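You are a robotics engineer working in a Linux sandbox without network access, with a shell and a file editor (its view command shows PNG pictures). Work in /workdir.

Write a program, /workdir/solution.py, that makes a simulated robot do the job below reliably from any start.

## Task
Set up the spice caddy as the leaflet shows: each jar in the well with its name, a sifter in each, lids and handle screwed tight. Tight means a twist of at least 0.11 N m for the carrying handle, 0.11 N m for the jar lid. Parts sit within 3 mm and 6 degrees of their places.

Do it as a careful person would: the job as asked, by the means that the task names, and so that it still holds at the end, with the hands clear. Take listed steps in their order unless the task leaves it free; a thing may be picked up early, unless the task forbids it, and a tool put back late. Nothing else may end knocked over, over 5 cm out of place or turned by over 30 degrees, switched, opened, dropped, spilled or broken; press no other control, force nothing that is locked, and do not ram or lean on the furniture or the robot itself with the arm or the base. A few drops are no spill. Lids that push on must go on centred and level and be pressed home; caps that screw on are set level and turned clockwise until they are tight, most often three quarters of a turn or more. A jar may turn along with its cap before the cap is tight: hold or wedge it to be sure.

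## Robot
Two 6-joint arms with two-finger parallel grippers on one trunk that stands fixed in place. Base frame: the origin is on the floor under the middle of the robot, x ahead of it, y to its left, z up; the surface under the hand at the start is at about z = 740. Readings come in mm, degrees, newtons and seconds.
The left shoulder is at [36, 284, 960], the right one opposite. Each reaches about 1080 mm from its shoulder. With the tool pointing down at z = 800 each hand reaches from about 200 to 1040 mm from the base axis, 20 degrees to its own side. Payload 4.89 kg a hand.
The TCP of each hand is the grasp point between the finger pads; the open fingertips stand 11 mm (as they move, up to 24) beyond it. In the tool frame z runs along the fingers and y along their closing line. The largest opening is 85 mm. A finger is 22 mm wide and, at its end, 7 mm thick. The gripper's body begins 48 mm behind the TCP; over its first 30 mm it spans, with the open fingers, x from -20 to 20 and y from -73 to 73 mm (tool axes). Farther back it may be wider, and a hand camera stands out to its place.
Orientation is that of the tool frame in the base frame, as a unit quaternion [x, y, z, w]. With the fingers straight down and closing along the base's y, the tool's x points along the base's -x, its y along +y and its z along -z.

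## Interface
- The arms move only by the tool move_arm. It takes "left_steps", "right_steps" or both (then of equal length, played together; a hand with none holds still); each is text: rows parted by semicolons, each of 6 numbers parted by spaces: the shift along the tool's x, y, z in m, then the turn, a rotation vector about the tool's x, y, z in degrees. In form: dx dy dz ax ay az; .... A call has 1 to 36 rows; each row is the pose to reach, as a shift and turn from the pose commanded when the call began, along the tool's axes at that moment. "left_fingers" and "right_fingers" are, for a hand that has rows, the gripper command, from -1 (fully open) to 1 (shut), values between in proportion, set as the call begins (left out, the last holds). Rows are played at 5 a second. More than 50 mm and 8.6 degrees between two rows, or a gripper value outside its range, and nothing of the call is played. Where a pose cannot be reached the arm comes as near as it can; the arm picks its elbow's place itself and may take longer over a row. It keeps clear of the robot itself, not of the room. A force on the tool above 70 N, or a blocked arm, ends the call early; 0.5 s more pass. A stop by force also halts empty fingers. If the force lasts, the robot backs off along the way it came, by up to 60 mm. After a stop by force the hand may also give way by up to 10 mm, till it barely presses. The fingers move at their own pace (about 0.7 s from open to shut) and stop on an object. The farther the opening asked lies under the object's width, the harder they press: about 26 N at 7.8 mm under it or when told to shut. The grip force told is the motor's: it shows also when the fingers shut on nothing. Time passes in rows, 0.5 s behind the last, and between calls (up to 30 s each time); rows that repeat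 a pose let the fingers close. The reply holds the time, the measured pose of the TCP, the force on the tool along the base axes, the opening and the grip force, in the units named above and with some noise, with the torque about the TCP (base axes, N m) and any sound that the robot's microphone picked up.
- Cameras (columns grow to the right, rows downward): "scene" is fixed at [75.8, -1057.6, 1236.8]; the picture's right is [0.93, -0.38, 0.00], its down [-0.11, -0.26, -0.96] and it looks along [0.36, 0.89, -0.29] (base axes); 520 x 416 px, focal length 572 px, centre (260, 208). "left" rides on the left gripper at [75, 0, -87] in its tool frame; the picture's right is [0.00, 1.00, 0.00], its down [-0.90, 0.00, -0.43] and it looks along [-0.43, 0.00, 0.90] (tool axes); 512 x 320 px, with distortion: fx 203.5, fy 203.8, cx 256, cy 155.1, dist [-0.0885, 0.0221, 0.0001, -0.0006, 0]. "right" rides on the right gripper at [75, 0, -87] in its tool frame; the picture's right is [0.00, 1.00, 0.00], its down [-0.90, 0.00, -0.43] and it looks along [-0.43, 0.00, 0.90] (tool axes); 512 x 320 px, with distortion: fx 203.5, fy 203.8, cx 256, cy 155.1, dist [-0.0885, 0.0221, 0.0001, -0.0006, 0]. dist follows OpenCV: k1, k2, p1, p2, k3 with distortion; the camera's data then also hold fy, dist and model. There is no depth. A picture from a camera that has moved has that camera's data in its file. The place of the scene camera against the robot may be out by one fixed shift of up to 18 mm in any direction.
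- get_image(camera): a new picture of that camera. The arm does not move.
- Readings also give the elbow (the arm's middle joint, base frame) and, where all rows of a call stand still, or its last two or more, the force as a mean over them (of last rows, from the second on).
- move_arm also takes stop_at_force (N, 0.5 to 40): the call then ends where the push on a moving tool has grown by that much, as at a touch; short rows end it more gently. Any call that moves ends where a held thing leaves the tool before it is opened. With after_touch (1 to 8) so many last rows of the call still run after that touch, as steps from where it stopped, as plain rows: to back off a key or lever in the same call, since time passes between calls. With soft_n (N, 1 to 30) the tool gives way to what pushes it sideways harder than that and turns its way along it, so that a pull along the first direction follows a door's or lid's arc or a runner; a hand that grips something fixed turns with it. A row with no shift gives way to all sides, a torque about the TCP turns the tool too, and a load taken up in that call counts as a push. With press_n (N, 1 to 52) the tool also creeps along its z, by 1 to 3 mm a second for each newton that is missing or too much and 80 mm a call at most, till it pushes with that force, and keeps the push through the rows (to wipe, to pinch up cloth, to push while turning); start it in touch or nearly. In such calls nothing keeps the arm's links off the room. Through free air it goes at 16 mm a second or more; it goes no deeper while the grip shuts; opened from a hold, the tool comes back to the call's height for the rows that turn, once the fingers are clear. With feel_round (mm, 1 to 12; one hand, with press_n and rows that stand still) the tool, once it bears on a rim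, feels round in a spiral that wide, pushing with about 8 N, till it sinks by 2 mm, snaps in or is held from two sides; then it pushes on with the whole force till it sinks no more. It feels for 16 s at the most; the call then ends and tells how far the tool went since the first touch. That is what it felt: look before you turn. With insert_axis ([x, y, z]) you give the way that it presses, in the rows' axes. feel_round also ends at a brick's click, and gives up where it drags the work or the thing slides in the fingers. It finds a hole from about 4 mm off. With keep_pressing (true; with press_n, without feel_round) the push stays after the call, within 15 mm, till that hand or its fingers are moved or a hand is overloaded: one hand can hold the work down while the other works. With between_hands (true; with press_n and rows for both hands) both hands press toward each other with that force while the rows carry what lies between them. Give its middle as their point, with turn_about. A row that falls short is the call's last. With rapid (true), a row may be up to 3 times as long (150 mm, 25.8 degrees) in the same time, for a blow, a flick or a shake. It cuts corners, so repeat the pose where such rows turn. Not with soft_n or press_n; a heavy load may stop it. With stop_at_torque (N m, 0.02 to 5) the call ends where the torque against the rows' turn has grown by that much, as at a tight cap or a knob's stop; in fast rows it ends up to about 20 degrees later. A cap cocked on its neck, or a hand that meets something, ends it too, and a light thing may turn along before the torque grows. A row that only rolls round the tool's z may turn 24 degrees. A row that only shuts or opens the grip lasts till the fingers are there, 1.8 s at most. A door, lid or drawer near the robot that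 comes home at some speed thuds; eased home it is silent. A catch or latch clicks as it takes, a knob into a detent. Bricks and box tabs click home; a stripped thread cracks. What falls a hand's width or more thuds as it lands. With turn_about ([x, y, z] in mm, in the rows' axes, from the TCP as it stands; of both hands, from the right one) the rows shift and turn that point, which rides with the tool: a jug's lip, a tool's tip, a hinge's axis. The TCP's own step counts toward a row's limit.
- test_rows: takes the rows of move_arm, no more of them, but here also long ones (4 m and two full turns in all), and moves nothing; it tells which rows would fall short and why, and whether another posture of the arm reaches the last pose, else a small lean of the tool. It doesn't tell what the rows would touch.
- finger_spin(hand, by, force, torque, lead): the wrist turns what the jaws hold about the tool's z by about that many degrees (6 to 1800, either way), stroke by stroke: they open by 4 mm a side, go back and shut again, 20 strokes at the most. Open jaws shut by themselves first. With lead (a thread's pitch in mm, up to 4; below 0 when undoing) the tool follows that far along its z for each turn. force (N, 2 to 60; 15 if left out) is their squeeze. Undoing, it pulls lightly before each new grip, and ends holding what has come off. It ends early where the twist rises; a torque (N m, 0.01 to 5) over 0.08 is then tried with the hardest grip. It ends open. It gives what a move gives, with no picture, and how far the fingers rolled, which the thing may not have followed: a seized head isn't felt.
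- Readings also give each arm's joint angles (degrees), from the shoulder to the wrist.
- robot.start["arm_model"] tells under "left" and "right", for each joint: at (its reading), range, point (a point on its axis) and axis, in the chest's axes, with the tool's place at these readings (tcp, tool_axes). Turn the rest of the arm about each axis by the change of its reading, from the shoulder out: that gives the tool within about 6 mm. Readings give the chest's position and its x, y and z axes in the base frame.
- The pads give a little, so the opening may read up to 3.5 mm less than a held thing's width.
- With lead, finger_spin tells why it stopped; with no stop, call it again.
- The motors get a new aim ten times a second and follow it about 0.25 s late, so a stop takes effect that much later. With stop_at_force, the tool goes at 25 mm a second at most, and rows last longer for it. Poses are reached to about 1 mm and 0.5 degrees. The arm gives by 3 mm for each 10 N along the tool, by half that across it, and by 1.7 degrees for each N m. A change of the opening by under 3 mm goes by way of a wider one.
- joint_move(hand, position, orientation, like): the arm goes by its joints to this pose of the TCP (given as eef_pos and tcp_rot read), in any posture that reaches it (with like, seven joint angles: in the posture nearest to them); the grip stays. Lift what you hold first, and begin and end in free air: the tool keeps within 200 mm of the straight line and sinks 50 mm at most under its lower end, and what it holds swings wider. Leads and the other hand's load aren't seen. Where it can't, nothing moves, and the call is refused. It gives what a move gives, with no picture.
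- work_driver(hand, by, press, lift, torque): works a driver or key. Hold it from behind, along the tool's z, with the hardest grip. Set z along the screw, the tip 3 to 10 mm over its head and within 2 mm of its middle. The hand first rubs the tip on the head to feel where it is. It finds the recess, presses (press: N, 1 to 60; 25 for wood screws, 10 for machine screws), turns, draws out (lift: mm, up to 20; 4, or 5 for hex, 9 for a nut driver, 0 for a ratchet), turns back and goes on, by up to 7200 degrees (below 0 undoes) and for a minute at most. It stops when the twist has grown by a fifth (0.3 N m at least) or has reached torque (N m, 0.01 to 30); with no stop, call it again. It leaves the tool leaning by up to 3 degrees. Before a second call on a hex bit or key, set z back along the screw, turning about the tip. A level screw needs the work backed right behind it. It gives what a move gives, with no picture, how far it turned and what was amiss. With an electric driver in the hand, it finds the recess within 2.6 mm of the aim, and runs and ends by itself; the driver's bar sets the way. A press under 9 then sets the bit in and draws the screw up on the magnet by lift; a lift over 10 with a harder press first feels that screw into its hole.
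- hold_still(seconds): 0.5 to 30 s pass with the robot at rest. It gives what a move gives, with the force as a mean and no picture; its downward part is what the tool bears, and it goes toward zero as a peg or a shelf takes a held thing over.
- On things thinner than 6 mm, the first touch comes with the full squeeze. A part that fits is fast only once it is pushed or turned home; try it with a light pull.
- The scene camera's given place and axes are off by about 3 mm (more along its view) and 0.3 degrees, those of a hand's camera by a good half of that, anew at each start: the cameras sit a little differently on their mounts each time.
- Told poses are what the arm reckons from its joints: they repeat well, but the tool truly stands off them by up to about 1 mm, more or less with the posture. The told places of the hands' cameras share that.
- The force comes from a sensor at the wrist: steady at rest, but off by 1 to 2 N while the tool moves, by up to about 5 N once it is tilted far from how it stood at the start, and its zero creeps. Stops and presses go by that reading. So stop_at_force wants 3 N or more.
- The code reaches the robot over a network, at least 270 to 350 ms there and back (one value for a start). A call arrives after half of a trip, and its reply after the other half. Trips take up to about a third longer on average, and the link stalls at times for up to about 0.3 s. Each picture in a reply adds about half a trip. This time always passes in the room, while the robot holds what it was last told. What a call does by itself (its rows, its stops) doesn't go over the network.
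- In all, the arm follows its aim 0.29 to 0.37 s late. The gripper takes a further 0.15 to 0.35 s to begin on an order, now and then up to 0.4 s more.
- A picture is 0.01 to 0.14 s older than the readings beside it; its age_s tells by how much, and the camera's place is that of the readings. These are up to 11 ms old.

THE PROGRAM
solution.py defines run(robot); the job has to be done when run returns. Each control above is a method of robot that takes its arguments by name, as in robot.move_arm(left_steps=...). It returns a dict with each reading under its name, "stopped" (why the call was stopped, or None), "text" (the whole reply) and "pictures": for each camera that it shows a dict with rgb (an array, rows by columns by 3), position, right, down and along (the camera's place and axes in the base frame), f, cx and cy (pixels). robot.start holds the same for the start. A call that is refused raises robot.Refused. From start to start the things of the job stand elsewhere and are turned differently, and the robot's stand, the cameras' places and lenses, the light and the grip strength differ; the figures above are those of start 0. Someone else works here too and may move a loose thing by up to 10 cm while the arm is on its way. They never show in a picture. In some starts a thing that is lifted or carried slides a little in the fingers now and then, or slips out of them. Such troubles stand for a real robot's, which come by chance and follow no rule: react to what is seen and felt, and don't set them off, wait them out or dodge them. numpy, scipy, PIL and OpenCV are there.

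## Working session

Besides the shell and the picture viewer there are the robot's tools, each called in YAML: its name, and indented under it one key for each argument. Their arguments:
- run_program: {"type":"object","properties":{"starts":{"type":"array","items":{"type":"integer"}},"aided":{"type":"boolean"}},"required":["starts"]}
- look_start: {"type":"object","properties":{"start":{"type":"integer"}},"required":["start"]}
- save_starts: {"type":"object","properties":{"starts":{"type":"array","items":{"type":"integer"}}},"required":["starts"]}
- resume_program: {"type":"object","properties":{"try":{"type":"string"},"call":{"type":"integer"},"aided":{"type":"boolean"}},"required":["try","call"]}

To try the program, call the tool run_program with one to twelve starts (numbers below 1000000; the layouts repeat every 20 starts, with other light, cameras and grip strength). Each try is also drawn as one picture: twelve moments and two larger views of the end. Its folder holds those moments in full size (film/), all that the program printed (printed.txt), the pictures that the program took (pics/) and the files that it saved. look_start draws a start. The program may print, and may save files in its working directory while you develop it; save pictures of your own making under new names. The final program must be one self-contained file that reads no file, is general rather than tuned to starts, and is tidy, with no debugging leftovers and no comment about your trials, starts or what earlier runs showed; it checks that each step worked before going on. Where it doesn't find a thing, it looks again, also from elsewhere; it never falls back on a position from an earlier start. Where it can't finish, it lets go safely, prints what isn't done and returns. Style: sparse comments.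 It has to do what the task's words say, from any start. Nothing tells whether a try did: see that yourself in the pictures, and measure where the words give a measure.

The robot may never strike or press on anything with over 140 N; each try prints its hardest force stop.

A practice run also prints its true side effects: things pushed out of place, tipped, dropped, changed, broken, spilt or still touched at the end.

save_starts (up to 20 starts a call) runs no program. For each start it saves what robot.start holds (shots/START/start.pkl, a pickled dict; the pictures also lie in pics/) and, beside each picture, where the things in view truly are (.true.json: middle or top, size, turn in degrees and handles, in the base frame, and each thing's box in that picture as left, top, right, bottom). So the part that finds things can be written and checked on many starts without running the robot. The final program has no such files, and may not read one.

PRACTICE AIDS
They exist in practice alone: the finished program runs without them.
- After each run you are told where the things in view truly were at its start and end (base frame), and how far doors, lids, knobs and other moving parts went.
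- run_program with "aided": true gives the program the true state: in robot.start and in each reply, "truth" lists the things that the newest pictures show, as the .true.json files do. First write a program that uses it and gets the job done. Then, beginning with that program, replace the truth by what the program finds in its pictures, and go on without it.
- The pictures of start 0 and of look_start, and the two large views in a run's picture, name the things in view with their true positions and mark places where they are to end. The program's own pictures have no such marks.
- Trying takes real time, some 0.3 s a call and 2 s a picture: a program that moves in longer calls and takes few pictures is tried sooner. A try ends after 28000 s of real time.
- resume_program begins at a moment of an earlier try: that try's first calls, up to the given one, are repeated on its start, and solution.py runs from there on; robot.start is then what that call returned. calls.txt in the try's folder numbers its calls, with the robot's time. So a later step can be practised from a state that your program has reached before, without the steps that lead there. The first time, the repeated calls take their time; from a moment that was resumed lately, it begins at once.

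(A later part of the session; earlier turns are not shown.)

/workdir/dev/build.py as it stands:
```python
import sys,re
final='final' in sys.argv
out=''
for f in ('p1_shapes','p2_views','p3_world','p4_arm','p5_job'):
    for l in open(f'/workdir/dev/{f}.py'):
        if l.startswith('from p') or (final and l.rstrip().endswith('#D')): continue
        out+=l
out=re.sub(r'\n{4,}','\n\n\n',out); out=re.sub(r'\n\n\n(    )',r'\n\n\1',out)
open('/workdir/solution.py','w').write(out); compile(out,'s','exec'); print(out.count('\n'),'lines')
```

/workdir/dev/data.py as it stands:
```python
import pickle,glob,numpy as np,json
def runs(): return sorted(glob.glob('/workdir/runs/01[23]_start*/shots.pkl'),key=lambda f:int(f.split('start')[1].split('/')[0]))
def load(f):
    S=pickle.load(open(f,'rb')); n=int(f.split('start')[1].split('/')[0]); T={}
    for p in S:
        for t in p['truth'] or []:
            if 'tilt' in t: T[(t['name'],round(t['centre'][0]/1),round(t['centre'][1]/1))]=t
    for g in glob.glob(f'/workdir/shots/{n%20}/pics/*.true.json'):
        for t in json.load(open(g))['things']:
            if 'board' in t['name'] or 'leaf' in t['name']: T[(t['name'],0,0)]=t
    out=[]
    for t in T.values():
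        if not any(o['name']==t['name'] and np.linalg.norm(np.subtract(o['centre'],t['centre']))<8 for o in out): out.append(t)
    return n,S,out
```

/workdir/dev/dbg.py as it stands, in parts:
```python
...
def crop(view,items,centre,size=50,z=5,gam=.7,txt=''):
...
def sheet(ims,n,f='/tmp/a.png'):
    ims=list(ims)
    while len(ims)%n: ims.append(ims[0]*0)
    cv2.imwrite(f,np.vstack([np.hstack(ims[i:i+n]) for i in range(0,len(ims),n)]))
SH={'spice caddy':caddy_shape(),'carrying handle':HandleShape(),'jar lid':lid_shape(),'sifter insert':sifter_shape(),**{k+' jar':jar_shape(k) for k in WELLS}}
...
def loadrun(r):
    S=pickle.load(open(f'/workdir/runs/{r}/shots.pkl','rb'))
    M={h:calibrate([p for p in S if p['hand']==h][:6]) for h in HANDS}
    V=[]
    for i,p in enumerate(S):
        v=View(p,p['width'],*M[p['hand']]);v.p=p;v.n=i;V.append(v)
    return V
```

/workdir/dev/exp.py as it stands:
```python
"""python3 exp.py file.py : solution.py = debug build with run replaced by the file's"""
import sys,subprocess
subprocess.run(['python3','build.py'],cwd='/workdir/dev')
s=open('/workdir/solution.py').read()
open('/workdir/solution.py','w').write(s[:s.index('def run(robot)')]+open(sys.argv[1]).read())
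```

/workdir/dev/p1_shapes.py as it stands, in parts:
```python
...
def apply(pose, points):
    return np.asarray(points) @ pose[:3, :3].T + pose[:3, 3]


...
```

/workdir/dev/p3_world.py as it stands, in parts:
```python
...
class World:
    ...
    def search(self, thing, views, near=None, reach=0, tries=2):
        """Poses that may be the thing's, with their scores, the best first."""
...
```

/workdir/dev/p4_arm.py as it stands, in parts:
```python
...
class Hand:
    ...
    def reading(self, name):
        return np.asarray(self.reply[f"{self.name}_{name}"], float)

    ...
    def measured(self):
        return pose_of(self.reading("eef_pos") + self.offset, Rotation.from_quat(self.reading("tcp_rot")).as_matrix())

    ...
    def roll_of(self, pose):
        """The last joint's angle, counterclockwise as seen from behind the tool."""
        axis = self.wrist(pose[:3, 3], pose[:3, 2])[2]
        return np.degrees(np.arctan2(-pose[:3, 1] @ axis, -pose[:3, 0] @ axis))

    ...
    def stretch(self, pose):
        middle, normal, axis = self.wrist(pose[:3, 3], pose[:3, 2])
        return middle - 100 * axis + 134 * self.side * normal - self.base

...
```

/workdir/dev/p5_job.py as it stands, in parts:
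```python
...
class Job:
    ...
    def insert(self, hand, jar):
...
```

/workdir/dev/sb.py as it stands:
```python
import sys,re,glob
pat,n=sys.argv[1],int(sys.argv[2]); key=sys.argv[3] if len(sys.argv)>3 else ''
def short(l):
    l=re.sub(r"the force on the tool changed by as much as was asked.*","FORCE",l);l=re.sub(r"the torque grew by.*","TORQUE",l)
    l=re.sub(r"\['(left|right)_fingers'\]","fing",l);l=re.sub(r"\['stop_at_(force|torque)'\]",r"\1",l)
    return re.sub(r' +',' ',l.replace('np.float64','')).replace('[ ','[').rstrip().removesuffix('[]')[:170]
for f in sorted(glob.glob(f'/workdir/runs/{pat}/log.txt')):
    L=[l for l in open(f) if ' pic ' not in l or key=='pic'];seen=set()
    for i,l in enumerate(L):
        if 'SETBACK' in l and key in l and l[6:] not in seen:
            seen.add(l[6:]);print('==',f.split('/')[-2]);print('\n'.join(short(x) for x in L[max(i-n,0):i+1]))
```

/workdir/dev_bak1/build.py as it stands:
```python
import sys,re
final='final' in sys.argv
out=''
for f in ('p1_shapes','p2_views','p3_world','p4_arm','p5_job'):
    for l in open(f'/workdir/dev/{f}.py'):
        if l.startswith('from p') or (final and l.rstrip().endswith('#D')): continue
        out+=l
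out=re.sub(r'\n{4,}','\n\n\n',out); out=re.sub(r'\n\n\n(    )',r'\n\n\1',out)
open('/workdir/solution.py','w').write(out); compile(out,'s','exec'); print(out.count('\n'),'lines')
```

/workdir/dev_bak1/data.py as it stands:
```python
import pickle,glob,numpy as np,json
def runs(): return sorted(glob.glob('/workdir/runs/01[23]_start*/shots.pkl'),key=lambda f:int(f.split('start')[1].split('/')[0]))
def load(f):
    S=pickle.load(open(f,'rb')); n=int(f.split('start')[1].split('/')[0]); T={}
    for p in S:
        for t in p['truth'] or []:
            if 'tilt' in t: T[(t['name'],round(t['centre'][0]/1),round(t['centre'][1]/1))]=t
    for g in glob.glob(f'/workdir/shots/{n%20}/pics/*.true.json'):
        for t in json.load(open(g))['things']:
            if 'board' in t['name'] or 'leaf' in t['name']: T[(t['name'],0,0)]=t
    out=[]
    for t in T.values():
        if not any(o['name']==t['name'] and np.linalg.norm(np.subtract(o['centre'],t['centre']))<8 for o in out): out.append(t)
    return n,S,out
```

run_program:
  starts: [10]
  aided: true

```text
start 10: the program ran to its end; ended at 80 s after 49 calls; force stops 0; side effects: none; picture: runs/017_start10/film.png
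truly, at the start (base frame, mm): spice caddy middle [625.0, -25.0, 775.0], turned -90.0 degrees; paprika jar middle [470.0, 117.0, 762.0], turned -9.0 degrees; sifter insert middle [765.0, 89.0, 759.0], turned 26.0 degrees; chives jar middle [466.0, 48.0, 762.0], turned -49.0 degrees; sifter insert middle [765.0, 232.0, 759.0], turned -148.0 degrees; garlic jar middle [794.0, -146.0, 802.0], turned 2.0 degrees; sifter insert middle [513.0, 152.0, 747.0], turned -142.0 degrees; pepper jar middle [645.0, 257.0, 802.0], turned -34.0 degrees; sifter insert middle [535.0, 218.0, 753.0], turned -118.0 degrees; carrying handle middle [464.0, -136.0, 753.0], turned 84.0 degrees; jar lid middle [553.0, -248.0, 764.0], turned 45.0 degrees; jar lid middle [521.0, -342.0, 752.0], turned -16.0 degrees; jar lid middle [652.0, -398.0, 760.0], turned -152.0 degrees; jar lid middle [841.0, -353.0, 759.0], turned -126.0 degrees; short walnut board middle [685.0, -25.0, 752.0], turned -90.0 degrees
truly, at the end (base frame, mm): spice caddy middle [625.0, -25.0, 775.0], turned -90.0 degrees; paprika jar middle [470.0, 117.0, 762.0], turned -9.0 degrees; sifter insert middle [765.0, 89.0, 759.0], turned 26.0 degrees; chives jar middle [466.0, 48.0, 762.0], turned -49.0 degrees; sifter insert middle [765.0, 232.0, 759.0], turned -148.0 degrees; garlic jar middle [794.0, -146.0, 802.0], turned 2.0 degrees; sifter insert middle [513.0, 152.0, 747.0], turned -142.0 degrees; pepper jar middle [645.0, 257.0, 802.0], turned -34.0 degrees; sifter insert middle [535.0, 218.0, 753.0], turned -118.0 degrees; carrying handle middle [464.0, -136.0, 753.0], turned 84.0 degrees; jar lid middle [553.0, -248.0, 764.0], turned 45.0 degrees; jar lid middle [521.0, -342.0, 752.0], turned -16.0 degrees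; jar lid middle [652.0, -398.0, 760.0], turned -152.0 degrees; jar lid middle [841.0, -353.0, 759.0], turned -126.0 degrees; short walnut board middle [685.0, -25.0, 752.0], turned -90.0 degrees
[ 0.7 -0.1 -0.7] all ok 219.81176796538043 [ 40.4 -10.6   0.0 149.2 179.1 112.2  15.8]
[ 0.9 -0.3 -0.2] all ok 254.99316195335504 [ 40.5   3.9   0.0 143.9 225.9 114.7  15.9]
[ 0.0  0.0 -1.0] all ok 246.84076795054781 [ 40.6 -25.3   0.0 145.1 119.8  90.2  16.0]
[-0.7  0.0 -0.7] all ok 307.77756363919303 [ 40.6 -26.6   0.0 136.0  72.1  62.7  16.1]
[ 0.0  0.7 -0.7] all ok 300.69971017371114 [ 40.4 -27.1   0.0 137.1  76.9 122.6  16.0]
[ 0.0 -0.7 -0.7] all ok 221.39788163505588 [ 40.5 -14.1   0.0 148.9 167.6  57.5  15.8]
```

```bash
cd /workdir; cat > /tmp/x1.py <<'E'
def run(robot):
    j=Job(robot);h=j.hands[0]
    P=h.measured()
    print(h.base,P[:3,3],100*P[:3,2],h.roll_of(P),h.stretch(P),h.reading('joint angles'),h.reading('elbow'))
    print(robot.start['text'][-900:])
E
python3 dev/exp.py /tmp/x1.py
```

```text
1687 lines
```

resume_program:
  try: "016_start10"
  call: 182

```text
start 10: the program ran to its end; ended at 382 s after 0 calls; force stops 0; side effects: none; picture: runs/018_start10/film.png
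truly, at the start (base frame, mm): spice caddy middle [625.0, -25.0, 775.0], turned -90.0 degrees; paprika jar middle [470.0, 117.0, 762.0], turned -9.0 degrees; sifter insert middle [765.0, 89.0, 759.0], turned 26.0 degrees; chives jar middle [466.0, 48.0, 762.0], turned -49.0 degrees; sifter insert middle [765.0, 232.0, 759.0], turned -148.0 degrees; garlic jar middle [794.0, -146.0, 802.0], turned 2.0 degrees; sifter insert middle [513.0, 152.0, 747.0], turned -142.0 degrees; pepper jar middle [645.0, 257.0, 802.0], turned -34.0 degrees; sifter insert middle [535.0, 218.0, 753.0], turned -118.0 degrees; carrying handle middle [464.0, -136.0, 753.0], turned 84.0 degrees; jar lid middle [553.0, -248.0, 764.0], turned 45.0 degrees; jar lid middle [521.0, -342.0, 752.0], turned -16.0 degrees; jar lid middle [652.0, -398.0, 760.0], turned -152.0 degrees; jar lid middle [841.0, -353.0, 759.0], turned -126.0 degrees; short walnut board middle [685.0, -25.0, 752.0], turned -90.0 degrees
truly, at the end (base frame, mm): spice caddy middle [626.0, -25.0, 775.0], turned -90.0 degrees; paprika jar middle [470.0, 117.0, 762.0], turned -9.0 degrees; sifter insert middle [765.0, 89.0, 759.0], turned 26.0 degrees; chives jar middle [626.0, 28.0, 812.0], turned 90.0 degrees; sifter insert middle [765.0, 232.0, 759.0], turned -148.0 degrees; garlic jar middle [625.0, -78.0, 812.0], turned 90.0 degrees; sifter insert middle [513.0, 152.0, 747.0], turned -142.0 degrees; pepper jar middle [625.0, -152.0, 812.0], turned 0.0 degrees; sifter insert middle [535.0, 218.0, 753.0], turned -118.0 degrees; carrying handle middle [626.0, -25.0, 863.0], turned 44.0 degrees; jar lid middle [554.0, -248.0, 764.0], turned 46.0 degrees; jar lid middle [521.0, -342.0, 752.0], turned -16.0 degrees;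 jar lid middle [652.0, -398.0, 759.0], turned -153.0 degrees; jar lid middle [841.0, -353.0, 759.0], turned -126.0 degrees; short walnut board middle [685.0, -25.0, 752.0], turned -90.0 degrees
[ 60.1 420.0 959.9] [425.9 107.0 943.3] [ 95.8 -26.2 -11.6] 17.77941068359081 [ 197.8 -131.2  -87.8] [ 33.5  45.4   0.0 144.2 272.6 108.0  17.8] [ 307.9  247.0 1257.9]
 107.0, 943.3]
left_tcp_rot: [-0.002, 0.747, -0.177, 0.641]
left_wrist_force: [1.5, -0.1, 0.4]
left_wrist_torque: [0.19, 0.17, -0.35]
left_grip_width: 70.1
left_grasp_force: 0.0
left_joint angles: [33.5, 45.4, 0.0, 144.2, 272.6, 108.0, 17.8]
left_elbow: [307.9, 247.0, 1257.9]
left hand out of reach, approached as far as the arm can: row 15 (row 15: joint 4 at its end (1 is at the shoulder); short by 24.0 mm and 4.0 degrees)
right_eef_pos: [370.3, -339.4, 1169.3]
right_tcp_rot: [0.002, 1.0, -0.001, -0.001]
right_wrist_force: [0.9, 0.0, 1.0]
right_wrist_torque: [0.02, 0.1, 0.0]
right_grip_width: 55.9
right_grasp_force: 0.1
right_joint angles: [-10.0, -27.0, 0.0, 106.3, 79.2, 90.1, -9.8]
right_elbow: [-128.9, -380.2, 1339.1]
left joints allow a turn about the tool's z of: [190.0, -150.0]
chest position: [0.1, 0.0, 959.9]
chest axes: [[1.0, 0.0, 0.0], [0.0, 1.0, 0.0001], [0.0, -0.0001, 1.0]]
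```

```bash
cd /workdir; cat > dev/st.py <<'E'
import sys,re,glob,collections,numpy as np
D=collections.defaultdict(list)
for f in sorted(glob.glob(f'/workdir/runs/{sys.argv[1]}/log.txt')):
    s=f.split('start')[1].split('/')[0];cur=[];kind=None
    for l in list(open(f))+['0 STEP']:
        m=re.search(r'insert (?:\w+ )?(\w+) \[.*short (\S+)',l)
        if m: kind=m[1];cur.append(float(m[2]))
        if 'STEP' in l and cur:
            D['last '+kind].append(cur[-1])
            if len(cur)>1: print(s,l.split()[0],kind,*cur)
            cur=[]
        m=re.search(r'^ *\d+ (seated|aim|track) (?:(?:\w+ )?(\w+) )?\[.* (\S+)$',l)
        if m: D[m[1]+' '+str(m[2])].append(float(m[3]))
        m=re.search(r'track_caddy.* (\S+) \d+$',l)
        if m: D['caddy'].append(float(m[1]))
        m=re.search(r" grip (?:\w+ )?(\w+) .*\['(\S+)', '(\d\S+)'",l)
        if m: D['grip '+m[1]].append(max(float(m[2]),float(m[3])))
        m=re.search(r'turned (\d+) True',l)
        if m: D['turn %d'%(int(m[1])>800)].append(int(m[1]))
for k,v in sorted(D.items()): print(k,len(v),np.round(np.percentile(v,[0,10,50,90,100]),2))
E
python3 dev/st.py '016*'; python3 dev/sb.py '016*' 6 "sit well"; python3 dev/sb.py '016*' 4 "be reached" ; python3 dev/sb.py '016*' 3 "slipped"
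```

```text
1 574 lid 7.3 15.1 -1.3
1 654 lid 6.1 13.9 6.0 13.0 6.0 12.6 13.1 5.7 13.6 13.3 13.5 12.9 13.4 12.4
1 738 lid 7.0 14.2 7.3 13.1 14.8 7.0 15.0 6.6 14.5 -2.6
1 959 lid 6.6 14.6 -2.7
11 255 jar 20.4 21.0 -0.6
11 296 jar 21.9 22.7 -0.1
11 551 sifter -6.0 -3.8
11 840 lid 13.1 14.1 -3.2
11 884 lid 9.4 17.2 9.2 17.2 -0.1
12 276 jar 22.7 0.1
12 531 lid 7.1 7.0 -2.4
12 575 lid 8.9 9.4 8.9 16.1 16.0 -0.1
12 797 lid 9.2 9.2 16.7 9.3 8.6 15.6 -0.1
19 480 lid 7.3 14.9 -2.1
19 523 lid 7.5 7.5 7.0 15.4 -1.7
2 386 sifter 3.0 3.0
2 639 lid 8.1 8.1 14.9 -1.1
5 688 lid 8.2 14.9 -1.4
5 721 lid 8.3 16.3 -1.0
5 909 lid 14.1 15.2 7.2 14.8 7.3 -2.4
5 946 lid 7.8 14.9 -1.4
6 550 lid 7.7 15.6 -1.3
8 355 jar 30.2 30.1 28.9 30.0 30.0 29.1 30.1 29.3 29.3 29.3 29.2 30.5 29.2 30.0
9 414 jar 8.4 8.1 8.3 8.4 8.1 8.1 8.1 3.3
9 667 lid 7.6 15.0 -1.5
9 711 lid 7.0 13.4 12.5 13.1 -2.7
9 925 lid 13.6 14.7 -2.3
aim None 41 [0.24 0.41 0.54 0.65 0.71]
caddy 406 [0.44 0.55 0.63 0.72 0.79]
grip handle 24 [0.25 0.36 0.61 0.71 0.78]
grip jar 85 [0.33 0.39 0.48 0.56 0.69]
grip lid 46 [0.64 0.7  0.81 0.85 0.88]
grip sifter 51 [0.16 0.57 1.24 1.53 1.74]
last handle 12 [-3.6  -3.19 -3.   -2.7  -2.4 ]
last jar 47 [-1.9 -1.6 -0.2  2.2 30. ]
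last lid 39 [-4.1  -2.62 -1.5  -0.42 12.4 ]
last sifter 40 [-3.8  -2.21 -1.15  0.95  3.  ]
seated handle 24 [0.46 0.5  0.62 0.72 0.76]
seated jar 46 [0.45 0.51 0.6  0.66 0.7 ]
seated lid 74 [0.65 0.72 0.78 0.84 0.86]
seated sifter 40 [0.36 0.49 0.72 0.98 1.04]
track handle 19 [0.   0.15 0.27 0.46 0.49]
track jar 75 [-0.01  0.1   0.19  0.26  0.28]
track lid 40 [0.24 0.3  0.4  0.44 0.5 ]
track sifter 48 [0.28 0.35 0.43 0.48 0.5 ]
turn 0 72 [458. 461. 462. 463. 464.]
turn 1 24 [1075.  1077.9 1081.  1082.7 1083. ]
== 016_start9
 868 right fing [482.7 -341.1 777.6] F [0.6 -0.9 0.7] Tz 0.060 w 44.4 22.9 
 869 plan_place lid clear 11.2
 874 track_caddy [-0.1 -0.5 1.4] [-0.2 0.1 0.0] 0.63 511
 874 TRUE hover caddy [600.0, -29.0, 775.0] err [-0.0 0.1 1.5] tilt 0.2/0 yaw 93.1/93
 874 grip lid [-0.0 -0.0 -1.8] [0.0 -2.6 0.0] ['0.58', '0.76'] 49
 874 TRUE held lid [603.0, -81.0, 961.0] err [0.2 -0.1 -0.2] tilt 3.1/3 yaw 93.1/64
 874 SETBACK the lid does not sit well in the fingers
== 016_start5
 72 right fing [739.8 -388.6 963.0] F [0.3 -0.1 -0.1] Tz -0.010 w 58.0 0.0 
 72 track handle [2.4 3.9 0.0] -0.00
 72 search handle [19.1 83.7 -61.6] 0.19
 72 TRUE pick handle [752.0, -315.0, 760.0] err [7.1 10.7 -6.5] tilt 94.4/82 yaw -102.3/163
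 72 SETBACK the handle cannot be reached
== 016_start7
 309 track_caddy [-0.5 -0.1 0.1] [0.0 0.2 -0.1] 0.53 1069
 309 seated pepper jar [-0.4 -0.1 1.1] [0.0 -0.0 0.4] 0.45
 309 TRUE seated pepper jar [432.0, -18.0, 802.0] err [0.5 -1.2 0.6] tilt 3.9/3 yaw -55.9/124
 309 STEP put the paprika jar in its well
 309 SETBACK the paprika jar cannot be reached
== 016_start6
 390 left fing [808.4 202.3 782.3] F [-0.1 0.2 0.5] Tz -0.020 w 35.2 39.2 
 391 plan_place sifter clear 19.2
 395 left [] [674.5 70.2 919.2] F [-0.1 0.8 0.4] Tz -0.020 w 0.0 31.6 ['heard: thud', 'stopped in row 14 (left hand): the held thing left the tool; the commanded pose is 
 395 SETBACK the sifter slipped out of the fingers
== 016_start8
 383 right fing [473.2 -126.6 832.5] F [-0.4 1.0 0.8] Tz 0.010 w 44.0 40.6 
 385 plan_place pepper jar clear 14.3
 388 right [] [676.4 -152.2 905.2] F [-0.3 0.0 0.8] Tz 0.010 w 0.0 32.1 ['heard: thud', 'stopped in row 11 (right hand): the held thing left the tool; the commanded pose 
 388 SETBACK the pepper jar slipped out of the fingers
```

```bash
cd /workdir; cat > /tmp/v.py <<'E'
import sys,re,glob,collections,numpy as np
np.set_printoptions(suppress=True,precision=1,floatmode='fixed')
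A=collections.defaultdict(list)
for f in sorted(glob.glob(f'/workdir/runs/{sys.argv[1]}/log.txt')):
    D=collections.defaultdict(list);hand=None;cad=None
    for l in open(f):
        if ' pic ' in l: hand=l.split()[-1];cad=None
        m=re.search(r'TRUE (\w+) (?:\w+ )?(\w+) .*err \[(.*)\] tilt (\S+)/\S+ yaw (\S+)/',l)
        if not m: continue
        e=np.array(m[3].split(),float)
        if m[1]=='hover': cad=e
        if m[1]=='held' and cad is not None:
            a=np.radians(float(m[5]));Rm=np.array([[-np.cos(a),-np.sin(a),0],[-np.sin(a),np.cos(a),0],[0,0,1]]);held=e
            if m[2]!='sifter': A['held '+m[2]].append(Rm@e);A['caddy at '+m[2]].append(Rm@cad);A['rel '+m[2]].append(Rm@(cad-e))
        if m[1]=='aim': A['aim'].append(Rm@e);A['rel aim'].append(Rm@(e-held));D[hand].append(Rm@(e-held))
    print(f.split('/')[-2][9:],*[(h[0],np.mean(v,0)[:2].round(1).tolist()) for h,v in D.items()],end='; ')
print()
for k,v in A.items(): print(k,len(v),np.mean(v,0),np.std(v,0))
E
python3 /tmp/v.py '016*'; cp /tmp/v.py dev/bias.py; cat > /tmp/v2.py <<'E'
import sys; sys.path.insert(0,'/workdir/dev')
from dbg import *
ims=[]
for r in ('016_start1','016_start4','016_start11'):
  V=loadrun(r);v=[v for v in V if v.p['held']=='lid'][1];P=v.tool@V[v.n+1].p['grip']
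  ims.append(crop(v,[(SH['jar lid'],P)],apply(v.tool,(0,0,25)),62,4))
sheet(ims,3)
E
python3 /tmp/v2.py
```

```text
1 ('r', [1.2, -0.0]); 10; 11 ('r', [0.2, 0.1]); 12 ('r', [0.0, 0.0]); 19 ('r', [0.4, -0.2]) ('l', [0.4, -0.8]); 2 ('r', [0.1, -0.0]); 4 ('r', [0.3, -0.0]); 5 ('r', [1.2, -0.2]); 6 ('r', [0.6, 0.1]); 7; 8 ('r', [0.8, 0.0]); 9 ('r', [0.4, -0.1]); 
held handle 12 [-2.9 -0.4 -3.4] [0.7 0.5 0.7]
caddy at handle 12 [-0.5 -0.3  1.3] [0.7 0.6 0.5]
rel handle 12 [2.4 0.1 4.7] [0.4 0.4 0.5]
held jar 49 [-1.0 -0.1  0.5] [1.0 0.8 1.4]
caddy at jar 49 [-0.7 -0.1  1.3] [0.8 0.8 0.7]
rel jar 49 [0.3 0.0 0.8] [0.6 0.5 1.5]
held lid 42 [-0.9 -0.1 -0.6] [0.7 0.7 0.6]
caddy at lid 42 [-0.4 -0.1  1.0] [1.0 0.9 0.8]
rel lid 42 [0.5 0.1 1.6] [0.8 0.5 1.0]
aim 41 [-0.3 -0.2  0.8] [0.9 0.6 1.0]
rel aim 41 [ 0.6 -0.1  1.3] [0.8 0.4 1.2]
```

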